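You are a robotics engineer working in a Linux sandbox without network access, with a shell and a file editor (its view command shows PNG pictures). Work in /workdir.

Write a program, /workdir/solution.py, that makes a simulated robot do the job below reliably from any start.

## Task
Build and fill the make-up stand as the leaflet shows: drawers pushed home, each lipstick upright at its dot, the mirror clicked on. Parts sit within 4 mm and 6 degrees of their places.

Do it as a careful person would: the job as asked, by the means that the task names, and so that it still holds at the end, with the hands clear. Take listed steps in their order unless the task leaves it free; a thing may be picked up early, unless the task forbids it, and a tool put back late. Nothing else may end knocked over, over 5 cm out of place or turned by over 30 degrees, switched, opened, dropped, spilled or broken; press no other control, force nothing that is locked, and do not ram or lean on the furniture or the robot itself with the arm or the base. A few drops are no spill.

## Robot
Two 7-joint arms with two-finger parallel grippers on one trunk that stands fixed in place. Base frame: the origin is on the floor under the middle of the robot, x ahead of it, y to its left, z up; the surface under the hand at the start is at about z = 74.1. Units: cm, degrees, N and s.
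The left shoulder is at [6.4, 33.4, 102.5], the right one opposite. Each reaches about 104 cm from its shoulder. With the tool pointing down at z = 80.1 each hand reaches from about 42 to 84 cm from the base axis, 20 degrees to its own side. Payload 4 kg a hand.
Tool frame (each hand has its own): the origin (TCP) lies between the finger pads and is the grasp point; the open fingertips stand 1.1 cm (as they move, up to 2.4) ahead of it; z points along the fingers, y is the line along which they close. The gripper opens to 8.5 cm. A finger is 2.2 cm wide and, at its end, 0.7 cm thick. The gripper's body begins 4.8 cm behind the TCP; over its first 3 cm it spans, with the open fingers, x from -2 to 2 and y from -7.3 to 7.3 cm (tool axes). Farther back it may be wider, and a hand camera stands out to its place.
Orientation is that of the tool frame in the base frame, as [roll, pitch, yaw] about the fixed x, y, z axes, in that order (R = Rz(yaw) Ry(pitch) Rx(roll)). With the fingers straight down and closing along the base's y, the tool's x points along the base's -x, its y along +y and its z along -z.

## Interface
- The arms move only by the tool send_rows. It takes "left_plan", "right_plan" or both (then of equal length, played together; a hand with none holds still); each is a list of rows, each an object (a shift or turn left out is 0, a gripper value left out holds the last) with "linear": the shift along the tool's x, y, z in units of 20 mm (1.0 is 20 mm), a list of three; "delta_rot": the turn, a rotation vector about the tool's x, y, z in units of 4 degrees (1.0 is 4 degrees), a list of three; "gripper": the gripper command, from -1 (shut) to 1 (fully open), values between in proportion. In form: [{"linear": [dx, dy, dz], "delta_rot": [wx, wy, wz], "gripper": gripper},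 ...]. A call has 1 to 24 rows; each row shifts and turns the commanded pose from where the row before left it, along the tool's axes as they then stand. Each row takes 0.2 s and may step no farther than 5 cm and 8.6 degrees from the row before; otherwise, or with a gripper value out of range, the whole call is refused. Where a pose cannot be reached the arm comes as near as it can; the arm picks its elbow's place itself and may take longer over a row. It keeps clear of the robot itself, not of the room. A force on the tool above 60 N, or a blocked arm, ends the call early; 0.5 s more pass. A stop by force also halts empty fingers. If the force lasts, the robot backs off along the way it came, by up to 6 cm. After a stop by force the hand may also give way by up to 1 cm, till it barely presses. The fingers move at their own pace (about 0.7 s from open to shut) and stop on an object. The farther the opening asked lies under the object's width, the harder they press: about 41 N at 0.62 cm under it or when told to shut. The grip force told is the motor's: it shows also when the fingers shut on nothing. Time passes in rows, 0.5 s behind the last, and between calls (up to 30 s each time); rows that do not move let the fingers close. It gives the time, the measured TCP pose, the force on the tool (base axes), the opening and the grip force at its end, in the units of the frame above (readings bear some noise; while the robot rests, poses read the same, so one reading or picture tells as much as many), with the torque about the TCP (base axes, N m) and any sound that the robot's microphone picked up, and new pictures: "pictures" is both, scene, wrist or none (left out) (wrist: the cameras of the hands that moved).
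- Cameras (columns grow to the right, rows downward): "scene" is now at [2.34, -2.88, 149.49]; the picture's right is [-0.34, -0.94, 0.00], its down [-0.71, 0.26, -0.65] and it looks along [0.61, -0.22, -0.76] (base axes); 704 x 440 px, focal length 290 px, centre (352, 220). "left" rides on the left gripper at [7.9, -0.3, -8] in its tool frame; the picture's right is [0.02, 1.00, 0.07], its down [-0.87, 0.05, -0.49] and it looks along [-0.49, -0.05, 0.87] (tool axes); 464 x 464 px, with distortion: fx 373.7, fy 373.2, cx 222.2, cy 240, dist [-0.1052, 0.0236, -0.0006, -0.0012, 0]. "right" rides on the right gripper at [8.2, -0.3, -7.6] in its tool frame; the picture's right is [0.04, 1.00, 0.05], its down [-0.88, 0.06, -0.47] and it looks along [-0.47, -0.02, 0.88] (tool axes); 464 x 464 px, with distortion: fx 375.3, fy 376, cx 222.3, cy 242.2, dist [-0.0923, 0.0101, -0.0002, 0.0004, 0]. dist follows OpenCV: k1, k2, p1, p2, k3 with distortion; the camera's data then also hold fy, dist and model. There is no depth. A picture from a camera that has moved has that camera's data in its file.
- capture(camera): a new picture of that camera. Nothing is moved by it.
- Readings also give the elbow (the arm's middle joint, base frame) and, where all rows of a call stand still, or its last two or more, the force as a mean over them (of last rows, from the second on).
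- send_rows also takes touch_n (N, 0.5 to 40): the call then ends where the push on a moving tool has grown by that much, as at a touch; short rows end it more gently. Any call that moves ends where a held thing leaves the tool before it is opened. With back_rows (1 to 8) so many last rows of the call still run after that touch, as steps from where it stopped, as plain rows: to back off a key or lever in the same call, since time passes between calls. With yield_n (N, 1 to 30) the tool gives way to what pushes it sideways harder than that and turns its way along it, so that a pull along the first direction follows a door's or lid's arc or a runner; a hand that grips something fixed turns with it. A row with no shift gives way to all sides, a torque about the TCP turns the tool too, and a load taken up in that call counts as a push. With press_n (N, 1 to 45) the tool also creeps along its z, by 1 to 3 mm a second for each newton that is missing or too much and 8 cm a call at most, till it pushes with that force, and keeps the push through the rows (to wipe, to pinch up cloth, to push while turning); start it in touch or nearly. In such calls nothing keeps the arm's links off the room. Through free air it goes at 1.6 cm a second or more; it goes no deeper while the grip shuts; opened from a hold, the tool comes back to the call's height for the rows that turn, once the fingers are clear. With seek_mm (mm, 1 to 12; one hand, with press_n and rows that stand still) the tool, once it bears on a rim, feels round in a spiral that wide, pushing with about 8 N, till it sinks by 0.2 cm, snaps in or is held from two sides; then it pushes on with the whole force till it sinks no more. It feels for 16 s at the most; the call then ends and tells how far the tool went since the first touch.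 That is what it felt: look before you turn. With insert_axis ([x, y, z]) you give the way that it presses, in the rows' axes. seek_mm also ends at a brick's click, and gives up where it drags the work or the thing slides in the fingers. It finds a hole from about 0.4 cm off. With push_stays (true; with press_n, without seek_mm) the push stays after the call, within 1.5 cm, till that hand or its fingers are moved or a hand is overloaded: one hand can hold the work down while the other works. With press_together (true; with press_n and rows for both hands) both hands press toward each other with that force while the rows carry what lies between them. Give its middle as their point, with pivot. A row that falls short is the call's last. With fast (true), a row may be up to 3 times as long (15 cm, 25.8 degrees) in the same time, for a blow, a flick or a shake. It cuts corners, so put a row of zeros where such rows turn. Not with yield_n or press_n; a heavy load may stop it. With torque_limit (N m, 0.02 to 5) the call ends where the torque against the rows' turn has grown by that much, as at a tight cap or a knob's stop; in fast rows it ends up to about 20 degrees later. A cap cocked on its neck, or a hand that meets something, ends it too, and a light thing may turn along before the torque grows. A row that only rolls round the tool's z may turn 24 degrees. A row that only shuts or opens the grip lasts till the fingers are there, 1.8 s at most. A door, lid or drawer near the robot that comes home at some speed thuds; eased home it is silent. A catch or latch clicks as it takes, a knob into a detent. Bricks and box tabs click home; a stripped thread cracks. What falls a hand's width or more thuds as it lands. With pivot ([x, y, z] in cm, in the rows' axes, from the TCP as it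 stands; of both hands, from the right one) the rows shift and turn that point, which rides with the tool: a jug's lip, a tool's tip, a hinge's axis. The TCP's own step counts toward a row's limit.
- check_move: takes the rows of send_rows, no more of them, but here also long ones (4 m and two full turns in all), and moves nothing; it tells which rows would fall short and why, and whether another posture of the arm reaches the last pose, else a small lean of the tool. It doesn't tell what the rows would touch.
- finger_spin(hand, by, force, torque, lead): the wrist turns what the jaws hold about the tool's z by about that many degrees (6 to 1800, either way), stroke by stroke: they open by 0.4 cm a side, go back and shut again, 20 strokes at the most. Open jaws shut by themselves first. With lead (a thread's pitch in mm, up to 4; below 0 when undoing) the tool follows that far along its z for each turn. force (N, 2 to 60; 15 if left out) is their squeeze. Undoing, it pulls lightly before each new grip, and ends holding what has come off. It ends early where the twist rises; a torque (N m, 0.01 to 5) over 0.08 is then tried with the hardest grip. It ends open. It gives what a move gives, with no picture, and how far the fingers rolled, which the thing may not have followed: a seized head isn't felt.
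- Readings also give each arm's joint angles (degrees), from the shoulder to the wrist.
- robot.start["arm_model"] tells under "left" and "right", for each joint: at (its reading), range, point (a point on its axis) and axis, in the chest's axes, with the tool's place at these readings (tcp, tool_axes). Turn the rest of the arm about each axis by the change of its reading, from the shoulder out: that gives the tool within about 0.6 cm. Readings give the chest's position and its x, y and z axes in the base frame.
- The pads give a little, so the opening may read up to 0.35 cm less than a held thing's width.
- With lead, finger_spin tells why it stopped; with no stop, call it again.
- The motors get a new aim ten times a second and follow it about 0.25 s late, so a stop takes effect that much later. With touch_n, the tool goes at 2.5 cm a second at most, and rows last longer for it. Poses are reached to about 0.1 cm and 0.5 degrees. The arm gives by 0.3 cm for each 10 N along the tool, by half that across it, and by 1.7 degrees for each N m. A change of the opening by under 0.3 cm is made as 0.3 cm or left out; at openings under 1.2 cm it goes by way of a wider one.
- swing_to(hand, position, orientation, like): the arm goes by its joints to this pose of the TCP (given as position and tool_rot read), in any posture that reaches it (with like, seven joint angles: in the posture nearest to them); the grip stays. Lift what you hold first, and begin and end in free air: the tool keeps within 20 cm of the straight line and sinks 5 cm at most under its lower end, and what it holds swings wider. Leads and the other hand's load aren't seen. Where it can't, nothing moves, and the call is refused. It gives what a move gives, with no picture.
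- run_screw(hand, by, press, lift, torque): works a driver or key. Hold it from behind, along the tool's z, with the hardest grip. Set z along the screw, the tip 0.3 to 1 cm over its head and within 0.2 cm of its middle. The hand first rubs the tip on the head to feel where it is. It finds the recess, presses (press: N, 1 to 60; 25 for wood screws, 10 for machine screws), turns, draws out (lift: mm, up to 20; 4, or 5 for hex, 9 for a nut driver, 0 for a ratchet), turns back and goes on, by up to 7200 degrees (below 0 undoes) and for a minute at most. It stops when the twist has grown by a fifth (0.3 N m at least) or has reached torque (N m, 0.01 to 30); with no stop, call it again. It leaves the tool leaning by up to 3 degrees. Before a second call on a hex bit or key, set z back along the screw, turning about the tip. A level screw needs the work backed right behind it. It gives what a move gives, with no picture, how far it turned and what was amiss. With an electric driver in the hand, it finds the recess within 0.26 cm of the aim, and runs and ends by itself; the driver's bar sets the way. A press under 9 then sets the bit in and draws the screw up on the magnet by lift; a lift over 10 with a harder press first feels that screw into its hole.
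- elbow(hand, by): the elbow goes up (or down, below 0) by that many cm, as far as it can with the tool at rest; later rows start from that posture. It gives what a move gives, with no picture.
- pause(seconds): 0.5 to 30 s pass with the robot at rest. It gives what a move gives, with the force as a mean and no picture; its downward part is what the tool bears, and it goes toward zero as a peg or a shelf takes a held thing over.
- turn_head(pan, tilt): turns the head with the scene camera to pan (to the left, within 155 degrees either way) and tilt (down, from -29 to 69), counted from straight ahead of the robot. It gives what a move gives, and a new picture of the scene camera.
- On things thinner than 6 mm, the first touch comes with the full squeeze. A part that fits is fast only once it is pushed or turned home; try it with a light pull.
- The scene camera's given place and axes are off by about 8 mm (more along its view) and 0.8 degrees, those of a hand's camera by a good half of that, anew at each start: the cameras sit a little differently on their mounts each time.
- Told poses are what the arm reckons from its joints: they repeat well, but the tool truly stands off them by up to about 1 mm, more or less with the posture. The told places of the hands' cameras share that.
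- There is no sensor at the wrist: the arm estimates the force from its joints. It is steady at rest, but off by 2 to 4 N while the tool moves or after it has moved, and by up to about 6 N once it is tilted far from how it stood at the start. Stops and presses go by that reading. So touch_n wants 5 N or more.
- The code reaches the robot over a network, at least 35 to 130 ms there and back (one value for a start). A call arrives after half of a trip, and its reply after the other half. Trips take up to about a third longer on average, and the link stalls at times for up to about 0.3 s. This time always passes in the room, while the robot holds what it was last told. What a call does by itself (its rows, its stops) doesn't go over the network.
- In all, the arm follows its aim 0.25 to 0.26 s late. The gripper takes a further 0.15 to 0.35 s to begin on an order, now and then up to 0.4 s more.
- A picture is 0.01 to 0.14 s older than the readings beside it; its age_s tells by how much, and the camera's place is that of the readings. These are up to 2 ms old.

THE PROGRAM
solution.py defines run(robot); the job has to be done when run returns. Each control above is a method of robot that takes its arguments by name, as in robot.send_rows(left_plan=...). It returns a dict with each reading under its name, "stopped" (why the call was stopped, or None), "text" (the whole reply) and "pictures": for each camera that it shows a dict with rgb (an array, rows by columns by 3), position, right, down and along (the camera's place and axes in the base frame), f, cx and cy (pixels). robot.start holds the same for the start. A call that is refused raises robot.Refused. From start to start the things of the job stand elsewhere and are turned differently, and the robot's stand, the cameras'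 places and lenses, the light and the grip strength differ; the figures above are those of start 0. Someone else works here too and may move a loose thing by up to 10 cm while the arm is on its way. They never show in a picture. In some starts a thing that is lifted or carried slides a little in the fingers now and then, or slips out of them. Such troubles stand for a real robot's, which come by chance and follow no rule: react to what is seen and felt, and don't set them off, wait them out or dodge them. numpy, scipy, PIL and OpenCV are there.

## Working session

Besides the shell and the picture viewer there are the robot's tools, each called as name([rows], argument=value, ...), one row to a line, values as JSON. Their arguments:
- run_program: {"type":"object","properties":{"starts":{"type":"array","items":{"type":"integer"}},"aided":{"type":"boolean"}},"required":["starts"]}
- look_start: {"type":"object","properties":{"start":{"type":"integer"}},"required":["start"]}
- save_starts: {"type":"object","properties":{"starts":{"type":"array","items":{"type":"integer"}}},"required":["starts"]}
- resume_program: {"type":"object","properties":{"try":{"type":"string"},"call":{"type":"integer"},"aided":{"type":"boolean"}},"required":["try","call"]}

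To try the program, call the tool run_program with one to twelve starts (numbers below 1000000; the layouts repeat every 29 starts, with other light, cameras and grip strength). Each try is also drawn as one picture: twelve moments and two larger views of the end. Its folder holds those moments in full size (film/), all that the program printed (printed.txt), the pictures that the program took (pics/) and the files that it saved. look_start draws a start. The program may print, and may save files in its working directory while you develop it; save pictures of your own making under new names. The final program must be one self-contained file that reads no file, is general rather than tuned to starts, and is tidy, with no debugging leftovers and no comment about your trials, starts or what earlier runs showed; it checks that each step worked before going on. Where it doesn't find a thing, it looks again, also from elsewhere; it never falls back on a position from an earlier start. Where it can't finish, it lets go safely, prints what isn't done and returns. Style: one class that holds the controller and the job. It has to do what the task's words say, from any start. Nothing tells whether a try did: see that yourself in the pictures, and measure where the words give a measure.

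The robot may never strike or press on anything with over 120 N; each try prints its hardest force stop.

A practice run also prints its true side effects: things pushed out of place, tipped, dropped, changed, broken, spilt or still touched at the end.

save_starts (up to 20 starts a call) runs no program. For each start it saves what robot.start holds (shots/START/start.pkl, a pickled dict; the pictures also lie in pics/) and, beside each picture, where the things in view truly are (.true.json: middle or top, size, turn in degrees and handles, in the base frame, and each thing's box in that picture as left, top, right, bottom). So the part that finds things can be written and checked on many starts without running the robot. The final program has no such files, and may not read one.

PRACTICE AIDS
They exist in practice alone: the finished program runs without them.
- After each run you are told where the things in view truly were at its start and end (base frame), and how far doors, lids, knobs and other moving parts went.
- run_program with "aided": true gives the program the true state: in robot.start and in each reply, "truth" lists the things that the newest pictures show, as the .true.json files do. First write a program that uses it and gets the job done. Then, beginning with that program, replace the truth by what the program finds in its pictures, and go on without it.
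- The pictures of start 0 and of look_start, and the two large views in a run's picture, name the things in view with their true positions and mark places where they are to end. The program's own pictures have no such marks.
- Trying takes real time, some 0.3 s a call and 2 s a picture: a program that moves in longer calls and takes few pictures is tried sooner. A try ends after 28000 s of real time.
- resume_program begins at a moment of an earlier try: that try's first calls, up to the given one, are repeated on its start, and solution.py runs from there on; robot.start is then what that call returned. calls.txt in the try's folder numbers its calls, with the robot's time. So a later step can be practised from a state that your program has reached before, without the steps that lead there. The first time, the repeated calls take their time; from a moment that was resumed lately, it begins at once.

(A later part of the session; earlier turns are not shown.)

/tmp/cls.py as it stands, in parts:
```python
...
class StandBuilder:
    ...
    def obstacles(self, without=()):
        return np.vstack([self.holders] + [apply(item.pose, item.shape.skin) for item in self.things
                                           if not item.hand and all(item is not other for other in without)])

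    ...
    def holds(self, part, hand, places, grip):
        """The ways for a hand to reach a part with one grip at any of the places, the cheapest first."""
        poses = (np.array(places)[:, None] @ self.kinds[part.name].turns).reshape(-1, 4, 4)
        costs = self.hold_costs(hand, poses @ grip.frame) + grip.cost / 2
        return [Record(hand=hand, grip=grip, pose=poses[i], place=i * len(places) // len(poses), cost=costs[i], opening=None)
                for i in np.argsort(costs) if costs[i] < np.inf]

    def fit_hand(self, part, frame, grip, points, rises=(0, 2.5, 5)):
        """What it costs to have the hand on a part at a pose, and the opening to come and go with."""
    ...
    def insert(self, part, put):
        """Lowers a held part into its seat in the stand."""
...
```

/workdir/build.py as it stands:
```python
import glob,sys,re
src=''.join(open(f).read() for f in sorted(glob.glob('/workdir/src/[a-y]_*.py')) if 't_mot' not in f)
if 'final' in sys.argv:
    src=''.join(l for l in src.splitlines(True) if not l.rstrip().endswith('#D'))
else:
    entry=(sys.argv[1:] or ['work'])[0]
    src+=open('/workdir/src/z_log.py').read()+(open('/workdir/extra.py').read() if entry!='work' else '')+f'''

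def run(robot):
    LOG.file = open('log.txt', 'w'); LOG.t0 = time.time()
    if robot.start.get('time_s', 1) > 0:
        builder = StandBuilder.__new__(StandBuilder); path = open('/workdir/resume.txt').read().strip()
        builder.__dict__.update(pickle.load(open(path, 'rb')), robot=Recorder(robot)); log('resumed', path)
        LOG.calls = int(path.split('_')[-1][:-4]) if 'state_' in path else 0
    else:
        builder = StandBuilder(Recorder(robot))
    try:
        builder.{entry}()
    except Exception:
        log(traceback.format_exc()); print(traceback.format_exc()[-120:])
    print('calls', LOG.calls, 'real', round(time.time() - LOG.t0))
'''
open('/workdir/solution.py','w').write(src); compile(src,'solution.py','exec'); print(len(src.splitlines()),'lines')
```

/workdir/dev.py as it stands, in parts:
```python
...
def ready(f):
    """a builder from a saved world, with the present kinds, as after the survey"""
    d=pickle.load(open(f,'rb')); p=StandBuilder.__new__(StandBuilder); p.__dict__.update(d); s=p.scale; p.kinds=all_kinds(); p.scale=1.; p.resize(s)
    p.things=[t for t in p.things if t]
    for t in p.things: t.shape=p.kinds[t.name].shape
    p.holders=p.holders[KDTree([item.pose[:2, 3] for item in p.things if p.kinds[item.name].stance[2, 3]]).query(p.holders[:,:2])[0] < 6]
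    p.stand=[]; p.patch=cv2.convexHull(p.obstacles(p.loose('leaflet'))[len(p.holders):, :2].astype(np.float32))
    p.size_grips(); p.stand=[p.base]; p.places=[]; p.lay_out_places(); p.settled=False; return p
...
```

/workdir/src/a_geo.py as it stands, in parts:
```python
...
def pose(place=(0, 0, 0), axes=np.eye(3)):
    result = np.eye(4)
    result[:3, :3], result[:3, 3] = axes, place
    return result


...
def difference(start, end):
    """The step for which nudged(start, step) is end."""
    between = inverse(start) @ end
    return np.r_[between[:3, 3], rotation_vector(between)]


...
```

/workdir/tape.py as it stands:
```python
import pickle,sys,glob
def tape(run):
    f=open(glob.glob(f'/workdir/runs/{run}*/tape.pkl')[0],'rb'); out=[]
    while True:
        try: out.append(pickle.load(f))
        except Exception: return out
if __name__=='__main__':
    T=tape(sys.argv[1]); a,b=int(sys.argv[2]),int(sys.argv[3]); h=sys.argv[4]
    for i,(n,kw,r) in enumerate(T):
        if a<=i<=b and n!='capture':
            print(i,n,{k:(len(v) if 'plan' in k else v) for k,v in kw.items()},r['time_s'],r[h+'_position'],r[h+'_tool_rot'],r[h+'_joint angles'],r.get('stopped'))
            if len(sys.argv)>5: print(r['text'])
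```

```bash
cd /workdir && cat src/d_edge.py src/e_find.py
```

```text
# ---------------------------------------------------------------- fitting shapes to the edges in pictures

def told_camera(picture):
    axes = np.array([picture['right'], picture['down'], picture['along']]).T
    return pose(picture['position'], Rotation.from_matrix(axes).as_matrix())


def make_view(name, picture, mount, tools, hands):
    """A picture with all that is needed to place it; mount and error are the corrections to its told pose."""
    return Record(name=name, rgb=picture['rgb'], told=told_camera(picture), mount=mount, tools=tools, hands=hands,
                  error=Record(pose=pose()), centre=np.array([picture['cx'], picture['cy']]) - .5,
                  focal=np.array([picture['f'], picture.get('fy', picture['f'])]), lens=picture.get('dist', [0] * 5),
                  smooth=cv2.GaussianBlur(picture['rgb'].astype(np.float32), (0, 0), .7), tones=None)


def camera_of(view, subject=None):
    """The camera's pose; the arm's error plays no part for what rides on the camera's own hand."""
    frame = view.told @ view.mount.pose
    return frame if subject is not None and subject.hand == view.name else frame @ view.error.pose


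def placed(subject, view):
    return view.tools[subject.hand] @ subject.pose if subject.hand else subject.pose


def project(view, camera, points):
    local = (points - camera[:3, 3]) @ camera[:3, :3]
    depth = np.maximum(local[..., 2], 1e-3)
    x, y = local[..., 0] / depth, local[..., 1] / depth
    k1, k2, p1, p2, k3 = view.lens
    r = np.minimum(x * x + y * y, 1.6)
    gain = 1 + r * (k1 + r * (k2 + r * k3)) + np.clip(2 * (p1 * y + p2 * x), -.02, .02)
    return np.stack([x * gain + p2 * r, y * gain + p1 * r], -1) * view.focal + view.centre


def inside(view, pixels, border=3):
    return ((pixels > border) & (pixels < np.array(view.rgb.shape[1::-1]) - 1 - border)).all(-1)


def sample(image, pixels):
    grid = np.clip(pixels, -9, 9999).astype(np.float32)
    values = cv2.remap(image, grid.reshape(len(grid), -1, 2), None, cv2.INTER_LINEAR, borderMode=cv2.BORDER_REPLICATE)
    return values.reshape(pixels.shape[:-1] + image.shape[2:])


def unhidden(eye, points, blockers):
    """Which points an eye sees past the blockers, given as (shape, pose, margin)."""
    seen, rays = np.ones(len(points), bool), unit(points - eye)
    for body, frame, margin in blockers:
        towards = apply(frame, body.centre) - eye
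        near = seen & (towards @ towards - (rays @ towards) ** 2 < body.radius ** 2)
        if near.any():
            back = inverse(frame)
            seen[near] = ~hidden_by(body, apply(back, eye), apply(back, points[near]), margin)
    return seen


def visible(view, points, things, subject=None):
    camera = camera_of(view, subject)
    seen = inside(view, project(view, camera, points))
    if seen.any():
        blockers = [(item, -.04) for item in things] + [(hand, .12) for hand in view.hands if hand is not subject]
        seen[seen] = unhidden(camera[:3, 3], points[seen], [(item.shape, placed(item, view), m) for item, m in blockers])
    return seen


def sighting(view, subject, others):
    """The edge points of a thing that a view should show."""
    body, frame = subject.shape, placed(subject, view)
    to_eye = apply(inverse(frame), camera_of(view, subject)[:3, 3]) - body.points
    level = to_eye * [1, 1, 0]
    lean = np.minimum(abs(body.radii) / (norm(level, axis=1) + 1e-9), 1)[:, None]
    points = (body.points + abs(body.radii)[:, None] * lean * unit(level)
              + body.radii[:, None] * np.sqrt(1 - lean ** 2) * np.cross(Z, unit(level)))
    pixels_per_cm = view.focal[0] / norm(to_eye, axis=1)
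    widths = (body.faces @ unit(to_eye)[:, :, None])[..., 0].min(1) * pixels_per_cm
    crease = widths > 0
    spacing = EDGE_STEP * pixels_per_cm * norm(np.cross(body.tangents, unit(to_eye)), axis=1)
    keep = ~(crease & (widths < 3)) & (lean[:, 0] < .7) & ((points[:, 2] > subject.sunk) | (subject.sunk == 0))
    keep &= visible(view, apply(frame, points), [subject] + [o for o in others if o is not subject], subject)
    weights = np.where(crease, .5, 1) * np.minimum(spacing / 4, 1)
    return Record(view=view, subject=subject, index=np.flatnonzero(keep), points=points[keep],
                  tangents=body.tangents[keep], weights=weights[keep])


def sightings(views, subjects, others=()):
    found = [sighting(view, subject, others) for view in views for subject in subjects]
    return [seen for seen in found if len(seen.points) > 3]


def finger_sightings(views):
    return [sighting(view, view.hands[0], ()) for view in views]


def scan(seen, reach):
    """Samples how strong the picture's edges are across each edge point, in half pixels to either side."""
    view = seen.view
    frame, camera = placed(seen.subject, view), camera_of(view, seen.subject)
    seen.world = apply(frame, seen.points)
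    pixels = project(view, camera, seen.world + .01 * np.array([0 * X, X, Y, Z])[:, None])
    seen.pixels, slopes = pixels[0], (pixels[1:] - pixels[0]) / .01
    along = unit(np.einsum('ink,ni->nk', slopes, seen.tangents @ frame[:3, :3].T))
    seen.across = along[:, ::-1] * [1, -1]
    seen.gain = np.einsum('ink,nk->ni', slopes, seen.across)
    steps = np.arange(-2 * reach - 1, 2 * reach + 2) / 2
    track = seen.pixels[:, None] + steps[:, None] * seen.across[:, None]
    colours = sum(sample(view.smooth, track + side * along[:, None]) for side in (-1.3, 0, 1.3)) / 3
    seen.contrast = cv2.GaussianBlur(norm(colours[:, 2:] - colours[:, :-2], axis=2), (5, 1), .9)


def match(seen, tolerance):
    """Finds the offset, in pixels, from each edge point to the picture's edge that suits it best."""
    reach = int(2.5 * tolerance + 2)
    scan(seen, reach)
    before, here, after = seen.contrast[:, :-2], seen.contrast[:, 1:-1], seen.contrast[:, 2:]
    peak = (here >= before) & (here > after)
    offsets = (np.arange(1 - 2 * reach, 2 * reach) + (before - after) / np.minimum(2 * (before + after) - 4 * here, -1e-6)) / 2
    strength = peak * here ** 2 / (here ** 2 + 6. ** 2)
    best = (strength * here ** .3 * np.exp(-.5 * np.minimum((offsets / tolerance) ** 2, 50))).argmax(1)[:, None]
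    seen.strength = np.take_along_axis(strength, best, 1)[:, 0]
    seen.offsets = np.take_along_axis(offsets * peak, best, 1)[:, 0]


def leverage(seen, frame):
    """Pixels that each edge point moves for a step of the given frame."""
    moments = np.cross(seen.world - frame[:3, 3], seen.gain)
    return np.c_[seen.gain @ frame[:3, :3], np.radians(moments) @ frame[:3, :3]]


def normal_equations(all_seen, free, tolerance, extra=None, extras=0):
    """Least-squares terms of the matched edges; free lists (record, spread of its six steps, expected pose)."""
    slots = {id(record): 6 * i + np.arange(6) for i, (record, _, _) in enumerate(free)}
    prior = np.r_[np.concatenate([np.maximum(spread, 1e-4) for _, spread, _ in free]) ** -2, np.ones(extras)]
    matrix = np.diag(prior)
    vector = prior * np.r_[np.concatenate([difference(r.pose, expected) for r, _, expected in free]), np.zeros(extras)]
    for seen in all_seen:
        match(seen, tolerance)
        view, subject = seen.view, seen.subject
        by_camera = -leverage(seen, camera_of(view, subject))
        movers = [(subject, leverage(seen, placed(subject, view))), (view.mount, by_camera)]
        movers += [(view.error, by_camera)] if subject.hand != view.name else []
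        blocks = [(slots[id(record)], block) for record, block in movers if id(record) in slots]
        blocks += [(6 * len(free) + np.arange(extras), extra(seen))] if extras else []
        columns, jacobian = np.concatenate([b[0] for b in blocks]), np.hstack([b[1] for b in blocks])
        weights = seen.weights * seen.strength / (1 + (seen.offsets / tolerance) ** 2) ** 2 / tolerance ** 2
        matrix[np.ix_(columns, columns)] += jacobian.T * weights @ jacobian
        vector[columns] += jacobian.T @ (weights * seen.offsets)
    return matrix, vector


def adjust(all_seen, free, tolerances=(2.5, 1.5, 1., .8, .8), extra=None, extras=0):
    """Moves the free poses until the edges agree; returns the last step and its covariance."""
    for tolerance in tolerances:
        matrix, vector = normal_equations(all_seen, free, tolerance, extra, extras)
        step = np.linalg.solve(matrix, vector)
        for i, (record, _, _) in enumerate(free):
            record.pose = nudged(record.pose, step[6 * i:])
    return step, np.linalg.inv(matrix)


def search(all_seen, record, spread, moves):
    """Moves a pose to where most edges are met, anywhere within its spread; moves gives the pixels per step."""
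    spread, rows = np.asarray(spread, float), []
    for seen in all_seen:
        scan(seen, 1)
    typical = np.concatenate([norm(moves(seen) * spread, axis=1) for seen in all_seen])
    reach, stride = int(np.clip(3 * np.percentile(typical, 90), 4, 70)), 1 + len(typical) // 350
    for seen in all_seen:
        scan(seen, reach)
        rows.append(np.c_[moves(seen), seen.weights[:, None] * seen.contrast / (seen.contrast + 15)][::stride])
    rows = np.vstack(rows).astype(np.float32)
    levers, profiles = rows[:, :6], np.pad(rows[:, 6:], ((0, 0), (1, 1)))
    starts = np.arange(len(rows)) * profiles.shape[1] + 2 * reach + 1
    random = np.random.default_rng(0)
    best = np.zeros((1, 6))
    for width, count in ((1.1, 4000), (.35, 2000), (.15, 1500), (.06, 1000)):
        blurred = cv2.GaussianBlur(profiles, (0, 1), max(.25 * width * np.median(typical), .6), sigmaY=.01).ravel()
        steps = np.vstack([best, best[np.arange(count) % len(best)] + width * random.normal(size=(count, 6))])
        offsets = np.rint((2 * steps * spread).astype(np.float32) @ levers.T).astype(np.int32)
        scores = blurred[starts + np.clip(offsets, -2 * reach - 1, 2 * reach + 1)].sum(1)
        scores *= 1 - .004 * (steps ** 2 @ (spread > 0))
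        best = steps[np.argsort(-scores)[:count // 60]]
    record.pose = nudged(record.pose, best[0] * spread)


def support(all_seen):
    """The share of the expected edges that the pictures show, and how much of them should be in sight."""
    met = total = 0.
    for seen in all_seen:
        match(seen, 1.)
        met += (seen.weights * seen.strength * np.exp(-.5 * (seen.offsets / 1.2) ** 2)).sum()
        total += seen.weights.sum()
    return met / max(total, 1e-9), total


def fit(subject, views, spread, others=(), wide=True):
    """Fits a thing's pose to the views; returns its support, the amount in sight and the pose's covariance."""
    free = [(subject, np.asarray(spread, float), subject.pose)]
    all_seen = sightings(views, [subject], others)
    if wide and all_seen:
        search(all_seen, subject, spread, lambda seen: leverage(seen, placed(subject, seen.view)))
        adjust(all_seen, free, (2.,))
        all_seen = sightings(views, [subject], others)
    _, covariance = adjust(all_seen, free, (1.5, 1., .8, .8))
    return Record(covariance=covariance, **dict(zip(('support', 'amount'), support(all_seen))))


# ---------------------------------------------------------------- finding things by their colours
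# A colour is told against the table's: log ratios of red to green and of green to blue, and log brightness.

COLOURS = {  # name: (middle, spread)
    'table': ((0, 0, -.1), (.07, .08, .25)), 'white': ((.03, .05, .45), (.08, .1, .17)),
    'dark': ((.28, .22, -.6), (.13, .12, .35)), 'pale': ((.2, .45, .42), (.12, .14, .2)),
    'wood': ((.25, .52, 0), (.14, .22, .5)), 'brass': ((.26, .7, -.3), (.15, .27, .5)),
    'gleam': ((.26, .7, -.3), (.15, .27, .5)),
    'pink': ((.42, .01, .15), (.14, .09, .35)), 'sable': ((.3, .23, -.26), (.1, .1, .3)),
    'cream': ((.13, .22, .3), (.1, .1, .3)), 'teal': ((-.75, 0, -.4), (.3, .14, .35)),
    'ruby': ((1.34, -.16, 0), (.3, .2, .35)), 'rose': ((.48, -.17, .15), (.14, .1, .35)),
    'coral': ((.62, .55, .25), (.15, .17, .3)), 'plum': ((.54, -.63, -.34), (.2, .2, .35)),
    'cocoa': ((.45, .28, -.53), (.14, .13, .3)), 'onyx': ((.05, .03, -1.25), (.14, .14, .3))}
CELL = .4
GRID_ORIGIN, GRID_CELLS = np.array([20., -90.]), (248, 464)


def table_colour(views, height):
    """The commonest colour that one camera sees at the table's height, as log RGB."""
    points = np.stack(np.meshgrid(np.arange(50., 90), np.arange(-45., 50), height), -1).reshape(-1, 3)
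    logs = np.log(4 + np.vstack([sample(view.smooth, project(view, camera_of(view), points))[visible(view, points, [])]
                                 for view in views]))
    hues = logs - logs.mean(1, keepdims=True)
    alike = max((norm(hues - hue, axis=1) < .05 for hue in hues[::len(hues) // 200 + 1]), key=np.sum)
    return hues[alike].mean(0) + np.median(logs[alike].mean(1))


def uncovered(view, things):
    """A mask of the pixels that show neither a hand nor one of the things."""
    mask, camera = np.ones(view.rgb.shape[:2], np.float32), camera_of(view)
    for blocker in list(things) + view.hands:
        corners = apply(placed(blocker, view), blocker.shape.corners)
        for pixels in project(view, camera, corners[apply(inverse(camera), corners)[..., 2].min(1) > 1]):
            cv2.fillConvexPoly(mask, cv2.convexHull(np.clip(pixels, -3000, 3000).astype(np.int32)), 0)
    return cv2.erode(mask, np.ones((3, 3)))


def tones(view):
    """A view's colours against the table's, with the fall of the light over the picture taken out."""
    if view.tones is None:
        red, green, blue = cv2.split(np.log(view.smooth + 4) - view.mount.table.astype(np.float32))
        level = np.maximum(np.maximum(red, green), blue)
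        bare = (np.hypot(red - green, green - blue) < .1) * (abs(level) < .8) * uncovered(view, [])
        sums = cv2.GaussianBlur(cv2.resize(np.dstack([bare * level, bare]), (29, 29), interpolation=cv2.INTER_AREA), (0, 0), 3)
        level -= cv2.resize(sums[..., 0] / (sums[..., 1] + .03), level.shape[::-1])
        view.tones = np.dstack([red - green, green - blue, level])
    return view.tones


def likeness(values, colour):
    """How surely each of the tones is that colour, rather than the table's, a rival's or some other."""
    def closeness(name):
        middle, spread = np.float32(COLOURS[name])
        return np.exp(-.5 * np.minimum((values - middle) ** 2 @ spread ** -2, 50))

    rivals = SHADES if colour in SHADES else ('gleam', 'dark') if colour == 'gleam' else (colour,)
    return closeness(colour) / (sum(map(closeness, rivals)) + closeness('table') + .02)


def layer_maker(views, known, height, area=1, doubt=.6):
    """Returns a function that maps, over an area of the table, where all views show a colour at a height above it."""
    masks = [uncovered(view, known) for view in views]
    knots = GRID_ORIGIN + CELL * (8 * np.stack(np.indices(np.array(GRID_CELLS) // 8), -1) + 3.5)

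    @functools.lru_cache(maxsize=None)
    def pictures(colour):
        return [np.dstack([likeness(tones(view), colour) * mask, mask]) for view, mask in zip(views, masks)]

    @functools.lru_cache(maxsize=None)
    def layer(colour, z):
        points = np.dstack([knots, np.full(knots.shape[:2], height + z)])
        grids = [np.clip(project(view, camera_of(view), points), -9999, 9999).astype(np.float32) for view in views]
        sums = sum(cv2.remap(picture, cv2.resize(grid, GRID_CELLS[::-1]), None, cv2.INTER_LINEAR)
                   for grid, picture in zip(grids, pictures(colour)))
        return area * sums[..., 0] / (sums[..., 1] + doubt)

    return layer


def table_area(views, height):
    """The cells that lie on the table top."""
    bare = np.uint8(layer_maker(views, [], height, doubt=.05)('table', 0) > .42)
    bare = cv2.morphologyEx(bare, cv2.MORPH_OPEN, np.ones((7, 7)))
    count, labels, stats, _ = cv2.connectedComponentsWithStats(bare)
    patches = [label for label in range(1, count) if stats[label, cv2.CC_STAT_AREA] > .15 * bare.sum()]
    return cv2.fillConvexPoly(0 * bare, cv2.convexHull(cv2.findNonZero(np.uint8(np.isin(labels, patches)))), 1)


def spread_out(points, count):
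    """So many of the points that lie far from each other."""
    chosen, distances = [], np.full(len(points), np.inf)
    for _ in range(min(count, len(points))):
        chosen.append(distances.argmax())
        distances = np.minimum(distances, norm(points - points[chosen[-1]], axis=1))
    return points[chosen]


def marks_of(body, stance, sunk):
    """Weighted points at which a shape so standing shows each of its colours, and points beside it where it doesn't."""
    points, normals = apply(stance, body.skin), body.normals @ stance[:3, :3].T
    looks = np.select([(body.colours == 'wood') & (normals[:, 2] > .7), body.colours == 'brass'], ['pale', 'gleam'], body.colours)
    usable = (looks != '') & (body.skin[:, 2] >= sunk) & (normals[:, 2] > np.where(np.isin(looks, ('wood', 'white')), .4, -.4))
    colours, counts = np.unique(looks[usable], return_counts=True)
    marks = []
    for colour, share in zip(colours, np.sqrt(counts) / np.sqrt(counts).sum()):
        own = usable & (looks == colour)
        beside = np.vstack([points[own] + apply(turn(Z, angle), X) for angle in range(0, 360, 45)])
        beside = beside[KDTree(points[own, :2]).query(beside[:, :2])[0] > .9]
        for places, weight in (((points - .2 * normals)[own], share), (beside, -.8 * share)):
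            places = spread_out(places, int(40 * share) + 1)
            marks += [Record(place=place, colour=colour, weight=np.float32(weight / len(places))) for place in places]
    return marks


def proposals(marks, period, layer, area):
    """Yields the level poses in an area at which the marks are met best, each with its score."""
    places = np.array([mark.place for mark in marks])
    rows, columns = np.nonzero(area)
    corner = np.array([rows.min(), columns.min()])
    area = area[corner[0]:rows.max() + 1, corner[1]:columns.max() + 1]
    layers = [mark.weight * np.pad(layer(mark.colour, round(mark.place[2] / .7) * .7), 90) for mark in marks]
    yaws = np.arange(0, period, min(15., 45 / norm(places[:, :2], axis=1).max()))
    scores = np.zeros((len(yaws),) + area.shape, np.float32)
    for score, yaw in zip(scores, yaws):
        for (i, j), padded in zip(np.rint(apply(turn(Z, yaw), places)[:, :2] / CELL).astype(int) + corner + 90, layers):
            score += padded[i:i + area.shape[0], j:j + area.shape[1]]
        score *= area
    while True:
        k, i, j = np.unravel_index(scores.argmax(), scores.shape)
        yield scores[k, i, j], shift(*(GRID_ORIGIN + CELL * (corner + (i, j)))) @ turn(Z, yaws[k])
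        scores[abs(wrapped(yaws - yaws[k], period)) < 25, max(i - 4, 0):i + 5, max(j - 4, 0):j + 5] = 0


def colour_match(subject, views, others):
    """How well the views show each of a thing's colours where it should be; a colour out of sight counts as doubtful."""
    body = subject.shape
    _, labels, counts = np.unique(body.colours, return_inverse=True, return_counts=True)
    picks = np.flatnonzero(~np.isin(body.colours, ('', 'white')) & (body.skin[:, 2] >= subject.sunk)
                           & (np.random.default_rng(0).random(len(labels)) < 250 / counts[labels]))
    found = {colour: [.2] for colour in body.colours[picks]}
    for view in views if found else ():
        frame, camera = placed(subject, view), camera_of(view, subject)
        points = apply(frame, body.skin[picks])
        seen = (body.normals[picks] @ frame[:3, :3].T * unit(camera[:3, 3] - points)).sum(1) > .3
        seen &= visible(view, points, [subject] + [other for other in others if other is not subject], subject)
        for colour in set(body.colours[picks][seen]):
            pixels = project(view, camera, points[seen & (body.colours[picks] == colour)])
            found[colour].extend(likeness(sample(tones(view), pixels), colour))
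    return np.prod([np.mean(values) ** (1 / len(found)) for values in found.values()])
```

```bash
cd /workdir && python build.py && cat lg.sh && cat dev.py | head -120 && ls runs | tail -20
```

```text
1824 lines
#!/bin/bash
# usage: lg.sh run from to [all]
f=$(ls /workdir/runs/$1*/log.txt | head -1)
awk -v a=$2 -v b=$3 '($1>=a && $1<=b) || /^[A-Z][a-zA-Z]*Error/' $f | if [ -z "$4" ]; then grep -v '   \. \|look_at\|s plan '; else cat; fi | cut -d' ' -f1,3- | cut -c1-${W:-170}
import glob,pickle,time,sys
for _f in sorted(glob.glob('/workdir/src/[a-e]_*.py')): exec(compile(open(_f).read(),_f,'exec'))
open('/tmp/cls.py','w').write(''.join(open(f).read() for f in sorted(glob.glob('/workdir/src/[f-m]_*.py'))))
for _f in ('/tmp/cls.py','/workdir/src/z_log.py'): exec(compile(open(_f).read(),_f,'exec'))
def wire(im,view,body,F,k=1,col=(0,255,255)):
    C=camera_of(view)
    for P in apply(F,body.corners):
        if apply(inverse(C),P)[:,2].min()>1: cv2.polylines(im,[cv2.convexHull((project(view,C,P)*k).astype(np.int32))],True,col,1,cv2.LINE_AA)
def sheet(ims,cols,f='/workdir/v/a.jpg'):
    ims=list(ims)
    while len(ims)%cols: ims.append(0*ims[0])
    cv2.imwrite(f,np.vstack([np.hstack(ims[i:i+cols]) for i in range(0,len(ims),cols)]),[1,92])
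def ray(v,u):
    K=np.array([[v.focal[0],0,v.centre[0]],[0,v.focal[1],v.centre[1]],[0,0,1]])
    x=cv2.undistortPoints(np.array([[u]],float),K,np.array(v.lens,float))[0,0];C=camera_of(v);return C[:3,3],unit(C[:3,:3]@np.r_[x,1])
def plan_map(p,extra=()):
    im=cv2.cvtColor(np.uint8(p.table*110),8)
    def put(P,col):
        c=np.clip(np.rint((P[:,:2]-GRID_ORIGIN)/CELL).astype(int),0,np.array(GRID_CELLS)-1); im[c[:,0],c[:,1]]=col
    put(p.holders,(0,0,255))
    for t in p.things: put(apply(p.where(t),t.shape.skin),{'post':(0,255,0),'mirror':(255,0,255)}.get(t.name,(0,255,255)))
    for P,col in extra: put(P,col)
    return im[::-1,::-1].copy()
from tape import tape
class Replay:
    """plays back a recorded run; raises EOFError where the calls differ"""
    class Refused(Exception): pass
    def __init__(self,run):
        self.T=tape(run); self.i=0; self.start=self.dec(self.T[0][2])
    def dec(self,r): return dict(r,pictures={k:dict(p,rgb=cv2.imdecode(p['rgb'],1)) for k,p in r['pictures'].items()})
    def __getattr__(self,name):
        def call(**kw):
            self.i+=1; LOG.calls=self.i
            if self.i>=len(self.T) or self.T[self.i][0]!=name: raise EOFError((self.i,name))
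            return self.dec(self.T[self.i][2])
        return call
def tape_views(p,run,upto=9999):
    """all views of a run, made for builder p"""
    R=Replay(run); out=[]; keep=p.state,p.robot; p.robot=R
    for i,(n,kw,r) in enumerate(R.T[:upto+1]):
        if n=='capture': R.i=i-1; v=p.picture(kw['camera']); v.call=i; out.append(v)
        else: p.state=r
    p.state,p.robot=keep; return out
def world(run):
    R=Replay(run); p=StandBuilder(R); p.__dict__.update(pickle.load(open(glob.glob(f'/workdir/runs/{run}*/world.pkl')[0],'rb'))); return p
def old_world(i):
    import vt
    D=vt.survey(i,'010' if i in (9,25) else '011'); p=StandBuilder(Record(start=D[0])); p.__dict__.update(pickle.load(open(f'/workdir/w/{i}.pkl','rb'))); V=[]
    for s in D[1:]:
        p.state=s; p.robot.capture=lambda camera: p.state; V+=[p.picture(h) for h in SIDES]
    return p,V
def crops(p,V,t,centre=None,half=None,n=8,size=200,draw=True):
    """zoomed crops of a thing in the views that show it"""
    c=apply(p.where(t),t.shape.centre if centre is None else centre); half=half or t.shape.radius*1.1; out=[]
    for v in sorted(V,key=lambda v:norm(v.told[:3,3]-c)):
        if t.hand: c=apply(placed(t,v),t.shape.centre if centre is None else centre)
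        C=camera_of(v,t)
        if inside(v,project(v,C,c)) and visible(v,c[None],[])[0] or t.hand:
            u=project(v,C,c); r=half*v.focal[0]/norm(C[:3,3]-c); k=size/2/r
            M=np.array([[k,0,size/2-k*u[0]],[0,k,size/2-k*u[1]]]); im=cv2.warpAffine(np.uint8(255*(v.rgb[:,:,::-1]/255)**.8),M,(size,size),flags=cv2.INTER_CUBIC)
            for s in sightings([v],[t],p.things) if draw else ():
                match(s,1.)
                for q,o,w in zip(s.pixels,s.offsets,s.strength): cv2.circle(im,tuple(np.rint((M@np.r_[q,1])*8).astype(int).tolist()),8,(0,255,0) if abs(o)<1.2 and w>.4 else (0,0,255),-1,cv2.LINE_AA,3)
            out.append(im)
    return (out+[np.zeros((size,size,3),np.uint8)]*n)[:n]
def offline(i,run):
    p=StandBuilder(Replay(run)); p.__dict__.update(pickle.load(open(f'/workdir/w/{i}.pkl','rb'))); return p,tape_views(p,run,60)
def ready(f):
    """a builder from a saved world, with the present kinds, as after the survey"""
    d=pickle.load(open(f,'rb')); p=StandBuilder.__new__(StandBuilder); p.__dict__.update(d); s=p.scale; p.kinds=all_kinds(); p.scale=1.; p.resize(s)
    p.things=[t for t in p.things if t]
    for t in p.things: t.shape=p.kinds[t.name].shape
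    p.holders=p.holders[KDTree([item.pose[:2, 3] for item in p.things if p.kinds[item.name].stance[2, 3]]).query(p.holders[:,:2])[0] < 6]
    p.stand=[]; p.patch=cv2.convexHull(p.obstacles(p.loose('leaflet'))[len(p.holders):, :2].astype(np.float32))
    p.size_grips(); p.stand=[p.base]; p.places=[]; p.lay_out_places(); p.settled=False; return p
def draw_plan(p,way=(),k=3.2):
    im=np.zeros((int(75*k),int(150*k),3),np.uint8); px=lambda P:np.int32(np.c_[(80-P[:,1])*k,(105-P[:,0])*k])
    cv2.fillConvexPoly(im,px(p.patch[:,0]),(60,60,60))
    for t,P in p.floor_plan():
        for u in px(P): cv2.circle(im,tuple(u.tolist()),1,(0,0,255) if not t else (255,150,255) if p.movable(t) else (0,200,200),-1)
    for F,col in zip([p.base.pose]+list(way[-1:]),((255,255,255),(0,255,0))):
        for A in (FOOTPRINT,FORECOURT): cv2.polylines(im,[px(apply(F,np.array([(A[0,i],A[1,j],0) for i,j in ((0,0),(0,1),(1,1),(1,0))])*p.scale))],True,col,2 if A is FOOTPRINT else 1)
    for h in SIDES: cv2.circle(im,tuple(px(shoulder(h)[None])[0].tolist()),int(70*k),(255,120,0))
    return im
008_start22
008_start3
008_start4
008_start7
010_start25
010_start9
011_start12
011_start2
011_start21
011_start29
011_start7
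012_start20
013_start20
014_start20
015_start14
015_start24
016_start14
017_start14
018_start20
019_start20
```

run_program(starts=[14])

```text
start 14: the program ran to its end; ended at 215 s after 86 calls; force stops 0; side effects: none; picture: runs/020_start14/film.png
truly, at the start (base frame, cm): make-up stand base middle [56.1, 1.5, 74.1], turned -20.0 degrees; upright panel middle [70.4, 40.5, 77.5], turned 79.0 degrees; upright panel middle [70.8, 38.0, 77.5], turned 75.0 degrees; upright panel middle [68.9, 32.7, 77.5], turned 79.0 degrees; white back panel middle [71.2, 44.4, 77.1], turned -11.0 degrees; pink drawer middle [46.7, 23.6, 76.2], turned -97.0 degrees; pink drawer middle [71.3, 16.8, 76.2], turned -164.0 degrees; top deck middle [85.2, -15.6, 75.3], turned 123.0 degrees; ruby lipstick middle [60.4, -44.9, 77.0], turned -110.0 degrees; rose lipstick middle [62.5, -16.3, 77.0], turned -115.0 degrees; coral lipstick middle [44.7, -30.0, 77.0], turned 61.0 degrees; plum lipstick middle [61.5, -32.4, 77.0], turned -134.0 degrees; cocoa lipstick middle [57.2, -19.9, 77.0], turned 51.0 degrees; onyx lipstick middle [49.1, -18.6, 77.0], turned 126.0 degrees; black powder brush middle [42.1, -18.9, 80.5], turned 159.0 degrees; teal shadow brush middle [41.1, -23.3, 79.7], turned -134.0 degrees
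truly, at the end (base frame, cm): make-up stand base middle [53.3, -1.4, 74.1], turned -109.0 degrees; upright panel middle [70.4, 40.5, 77.5], turned 79.0 degrees; upright panel middle [64.4, -12.5, 73.8], turned -88.0 degrees; upright panel middle [57.2, 9.6, 77.7], turned -110.0 degrees; white back panel middle [71.2, 44.5, 77.1], turned -11.0 degrees; pink drawer middle [46.7, 23.6, 76.2], turned -97.0 degrees; pink drawer middle [71.3, 16.8, 76.2], turned -164.0 degrees; top deck middle [85.2, -15.6, 75.3], turned 123.0 degrees; ruby lipstick middle [60.4, -44.9, 77.0], turned -110.0 degrees; rose lipstick middle [62.6, -25.0, 74.4], turned -179.0 degrees; coral lipstick middle [44.7, -30.0, 77.0], turned 61.0 degrees; plum lipstick middle [61.5, -32.4, 77.0], turned -134.0 degrees; cocoa lipstick middle [57.2, -19.9, 77.0], turned 51.0 degrees; onyx lipstick middle [49.1, -18.6, 77.0], turned 126.0 degrees; black powder brush middle [42.1, -18.9, 80.5], turned 159.0 degrees; teal shadow brush middle [41.1, -23.3, 79.7], turned -134.0 degrees
did not arrive: stopped in row 16 (left hand): the held thing left the tool; the commanded pose is now the measured one

calls 86 real 192
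```

```bash
cd /workdir && W=230 ./lg.sh 020 50 99 all | tail -50
```

```text
50    . l 23 [45.14 5.73 83.27] err [0 0 0.01] 0.59 F [-0.8 -0.2 -1.3] open 0.79  
50 look_at right 32.47
51    . r 14 [55.53 -12.92 90.39] err [0.08 0.07 0.12] 0.23 F [0.1 1.8 1] open 8.51  
53 measure upright 0.73 [-0.02 0.02 0.13 0.36 0.18 0.13] base 0.91 [0.01 0.07 0.01 0.1 -0.02 0.03] [-0.04 -0.03 0 0.01 0.01 0.02]
54    . l 4 [45.18 5.85 81.66] err [0 0.05 0.02] 0.12 F [0.1 -0.8 -1.1] open 0.79  
55    . l 7 [45.18 5.76 80.61] err [0 -0.04 0.12] 0.15 F [0.1 1.7 3.2] open 0.79 {'touch_n': 14} 
55 short upright 0.06
56    . l 2 [45.17 5.74 80.49] err [-0.01 -0.06 0] 0.15 F [0.6 1.3 -0.3] open 3.19  
57    . l 7 [45.15 5.79 87.52] err [-0.02 -0.06 0.03] 0.22 F [1.1 -0.4 -3.9] open 3.19  
57 look_at right 25.58
59 measure upright 0.73 [-0.01 0.06 -0.13 -0.05 0.4 0.06] base 0.91 [0.04 0 0.03 0.07 -0.01 -0.04] [-0.06 -0.02 -0.03 0 -0.02 0]
59 PLACED upright [-0.02 0 -0.22 -0.04 0.31 0.03]
59 POINT 2
59 stand 718 stay 61.44 best 50.28 28.48 [56.15 1.59 73.49 0 0 -20.2] [53.15 -1.41 73.49 0 0 -110.2]
59 DRAG right 0 15 15
60    . r 2 [55.51 -12.94 90.4] err [0.06 0.05 0.13] 0.25 F [-0.1 1.8 1] open 2.97  
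61    . l 22 [39.9 43.98 109.99] err [-0.1 -0.02 -0.01] 0.14 F [1.4 -0.9 -1.2] open 3.19  
62    . r 14 [45.25 5.72 87.66] err [0.03 0.04 0.14] 0.11 F [1.8 0.7 -0.4] open 2.97  
63 measure upright 0.81 [-0.01 -0.16 0.01 -0.07 -0.06 -0.28]
64    . r 5 [45.11 5.58 84.88] err [-0.02 0.02 0.15] 0.15 F [1.6 1.2 -0.8] open 2.97  
65    . r 4 [45.16 5.62 80.65] err [0.04 0.05 0.12] 0.15 F [1.3 1.3 1.5] open 2.97 {'touch_n': 9} 
66    . r 2 [45.15 5.61 80.65] err [0.03 0.04 0.12] 0.15 F [1 1 1.7] open 0.79  
69    . r 56 [57.26 9.59 80.63] err [0.1 -0.02 0.14] 0.13 F [-0.1 1.4 0.3] open 0.79 {'touch_n': 14} 
70    . r 2 [57.23 9.58 80.59] err [0.07 -0.03 0.1] 0.13 F [1.1 1.9 -0.7] open 2.99  
71    . r 7 [57.17 9.52 87.63] err [0.01 -0.05 0.14] 0.17 F [0.2 2.3 -0.9] open 2.99  
71 look_at left 33.06
73    . l 26 [46.83 26.25 91.46] err [0 -0.07 0.08] 0.22 F [1.2 -1.7 1] open 3.19  
74    . l 2 [46.83 26.26 91.46] err [0 -0.06 0.08] 0.22 F [1.1 -1.7 1] open 8.51  
76 measure base 0.87 [-0.07 0.07 -0.06 0.04 -0.01 0.95] [0.02 -0.05 -0.05 0.06 0.06 0.01]
76 POINT 2
76 plan upright left [0 -2 5.2] 0 13.77 1.10 left [0 -2 5.2] 0 2.10 3.20 meet None cost 15.87
76 plan upright left [0 -4.6 6.2] -10 12.21 1.50 left [0 -4.6 6.2] -10 3.04 3.20 meet None cost 15.25
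76 plan upright None
76 plan upright left [0 -4.6 6.2] -10 12.21 1.50 left [0 -4.6 6.2] -10 2.83 3.20 meet None cost 15.03
76 CHOSEN upright left [0 -4.6 6.2] -10 12.21 1.50 left [0 -4.6 6.2] -10 2.83 3.20 meet None cost 15.03
77    . l 2 [46.83 26.25 91.46] err [0 -0.07 0.08] 0.25 F [1.2 -1.7 1] open 1.47  
78    . l 24 [73.58 37.3 88.32] err [-0.08 0.03 0.02] 0.12 F [-0.8 1.5 0] open 1.47  
79 measure upright 0.86 [0.01 -0.04 0 0.01 0.02 0.2]
80    . l 6 [74.11 37.25 85.59] err [-0.08 0.08 0.04] 0.20 F [0.3 -0.2 0.2] open 1.47  
81    . l 2 [74.22 37.11 85.57] err [-0.02 -0.01 0.05] 0.18 F [-0.6 0.4 -1.3] open 1.47  
82    . l 4 [74.96 37.01 81.42] err [0 0.06 0.04] 0.18 F [0.4 -0.5 -0.1] open 1.47 {'touch_n': 9} 
83    . l 2 [74.95 37 81.43] err [-0.01 0.05 0.05] 0.20 F [0.4 -0.5 0] open 0.79  
84    . l 7 [74.93 36.96 85.65] err [-0.03 0.01 0.07] 0.24 F [1.6 -0.3 -3.1] open 0.79  
85    . r 20 [39.71 -43.99 110.1] err [-0.29 0.01 0.1] 0.32 F [2.2 1.5 -0.4] open 2.99  
86    . l 19 [53.65 -13.9 90.58] err [0.02 0 6.35] 0.21 F [-0.4 -0.9 -1.9] open 0.00  stopped in row 16 (left hand): the held thing left the tool heard: thud
86 Traceback (most recent call last):
RuntimeError: left arm did not arrive: stopped in row 16 (left hand): the held thing left the tool; the commanded pose is now the measured one
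```

View /workdir/runs/020_start14/film.png

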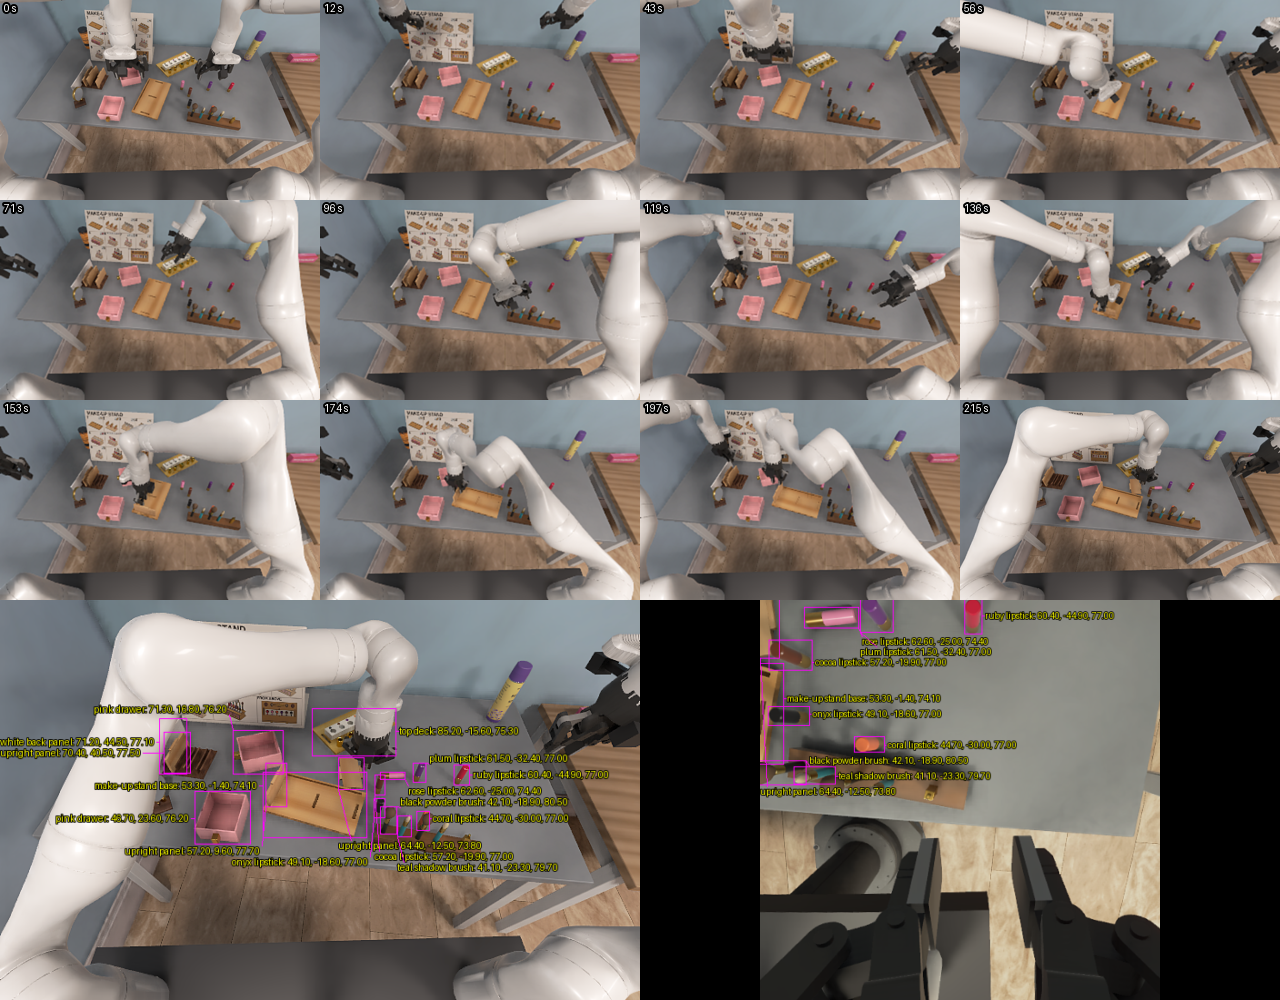

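```bash
cd /workdir && cat > /tmp/a.py <<'E'
import sys; sys.path.insert(0,'/workdir')
from dev import *
p=ready('/workdir/w/2.pkl'); print(p.scale)
U=[t for t in p.things if t.name in('upright','back panel')]
for t in U: print(t.name,t.pose[:3,3],difference(U[0].pose,t.pose))
for part in U:
  if part.name!='upright': continue
  pts=p.obstacles([part])
  for g in p.kinds['upright'].grips:
    for h in p.holds(part,'left',[part.pose],g)[:1]:
        c=p.fit_hand(part,h.pose,g,pts)
        if c[0]<np.inf and g.lean%30==0: print(part.pose[:2,3],g.point,g.lean,round(h.cost,1),np.round(c,1))
print(sorted(set((tuple(g.point)) for g in p.kinds['upright'].grips)))
E
python /tmp/a.py | awk 'NR<8 || NR%3==0' | cut -c1-200 | head -50; grep -a "CHOSEN\|ASIDE\|DRAG" w/dry2.txt | cut -c1-200
```

```text
0.9800359569094069
upright [63.22 59.75 74.36] [0. 0. 0. 0. 0. 0.]
back panel [57.66 65.25 74.43] [  7.83   0.01   0.07   0.35  -0.17 -90.03]
upright [65.46 59.02 74.37] [-2.1  -1.05  0.   -0.19  0.07  0.63]
upright [58.8  63.12 74.38] [ 5.51  0.72  0.02 -0.13 -0.02  0.59]
[58.8  63.12] [0.  0.  5.2] -30 2.3 [12.1  1.1]
[58.8  63.12] [0.  0.  5.2] 0 0.9 [12.5  1.1]
[58.8  63.12] [0.  0.  6.2] -30 2.4 [12.4  1.1]
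[58.8  63.12] [ 0.  -2.   5.2] -30 2.6 [13.6  1.1]
[58.8  63.12] [ 0.  -2.   6.2] -30 2.6 [14.2  1.1]
[58.8  63.12] [ 0.  -2.   6.2] 60 15.7 [24.4  1.1]
[58.8  63.12] [0.  2.  5.2] 30 5.8 [13.6  1.1]
[58.8  63.12] [0.  2.  6.2] 0 1.6 [10.8  1.1]
[58.8  63.12] [ 0.  -4.6  5.2] 0 2.3 [17.3  1.1]
[58.8  63.12] [ 0.  -4.6  6.2] 0 2.3 [17.3  1.1]
[58.8  63.12] [0.  4.6 5.2] -30 5.4 [10.6  1.1]
[58.8  63.12] [0.  4.6 6.2] -30 5.2 [10.6  1.1]
[58.8  63.12] [0.   0.   6.95] -60 21.4 [12.1  1.1]
[58.8  63.12] [0.   0.   6.95] 30 7.2 [11.6  1.1]
[58.8  63.12] [0.  0.  7.7] -30 9.0 [4.1 1.5]
[58.8  63.12] [0.  0.  7.7] 60 21.6 [5.  1.5]
[58.8  63.12] [ 0.  -1.5  7.7] 0 8.4 [3.9 1.5]
[58.8  63.12] [0.  1.5 7.7] -60 27.8 [8.1 1.5]
[58.8  63.12] [0.  1.5 7.7] 30 12.8 [3.9 1.5]
0 13s CHOSEN upright left [0 2 5.2] 0 12.70 1.10 left [0 2 5.2] 0 1.97 3.20 meet None cost 14.66
12 17s DRAG left 0 5 5
21 34s ASIDE plum lipstick [60.33 -0.66 74.05 0 0 -30]
35 52s ASIDE drawer [49.4 42.39 74.05 0 0 11.9]
```

run_program(starts=[24])

```text
start 24: the program ran to its end; ended at 92 s after 51 calls; force stops 0; side effects: none; picture: runs/021_start24/film.png
truly, at the start (base frame, cm): make-up stand base middle [54.5, 14.9, 74.1], turned -175.0 degrees; upright panel middle [58.2, 58.5, 77.2], turned 120.0 degrees; upright panel middle [62.2, 54.8, 77.2], turned 123.0 degrees; upright panel middle [64.2, 51.7, 77.2], turned 123.0 degrees; white back panel middle [58.2, 61.1, 76.8], turned -147.0 degrees; pink drawer middle [46.1, 31.0, 76.0], turned -102.0 degrees; pink drawer middle [62.6, 33.0, 76.0], turned -72.0 degrees; top deck middle [78.7, -13.7, 75.1], turned 90.0 degrees; ruby lipstick middle [62.8, -33.6, 76.7], turned 159.0 degrees; rose lipstick middle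 [60.8, -3.3, 76.7], turned -72.0 degrees; coral lipstick middle [66.8, -28.5, 76.7], turned -25.0 degrees; plum lipstick middle [53.8, -3.8, 76.7], turned -46.0 degrees; cocoa lipstick middle [62.5, -16.7, 76.7], turned 137.0 degrees; onyx lipstick middle [60.6, -21.5, 76.7], turned 111.0 degrees; black powder brush middle [45.3, -3.6, 80.0], turned 77.0 degrees; teal shadow brush middle [45.8, -7.7, 79.2], turned -153.0 degrees
truly, at the end (base frame, cm): make-up stand base middle [54.5, 14.9, 74.1], turned -175.0 degrees; pink drawer middle [46.1, 31.0, 76.0], turned -102.0 degrees; pink drawer middle [62.6, 33.0, 76.0], turned -72.0 degrees; top deck middle [78.7, -13.7, 75.1], turned 90.0 degrees; ruby lipstick middle [62.8, -33.6, 76.7], turned 159.0 degrees; rose lipstick middle [60.8, -3.3, 76.7], turned -72.0 degrees; coral lipstick middle [66.8, -28.5, 76.7], turned -25.0 degrees; plum lipstick middle [53.8, -3.8, 76.7], turned -46.0 degrees; cocoa lipstick middle [62.5, -16.7, 76.7], turned 137.0 degrees; onyx lipstick middle [60.6, -21.5, 76.7], turned 111.0 degrees; black powder brush middle [45.3, -3.6, 80.0], turned 77.0 degrees; teal shadow brush middle [45.8, -7.7, 79.2], turned -153.0 degrees; teal shadow brush middle [46.8, -16.0, 79.2], turned 45.0 degrees; black powder brush middle [46.3, -11.9, 80.0], turned 70.0 degrees; gold mirror stem middle [47.6, -22.0, 77.6], turned 91.0 degrees; round mirror middle [39.5, 40.8, 78.6], turned 145.0 degrees
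f'the {hand} arm did not arrive: {stopped or "out of reach"}')
RuntimeError: the right arm did not arrive: out of reach

calls 51 real 90
```

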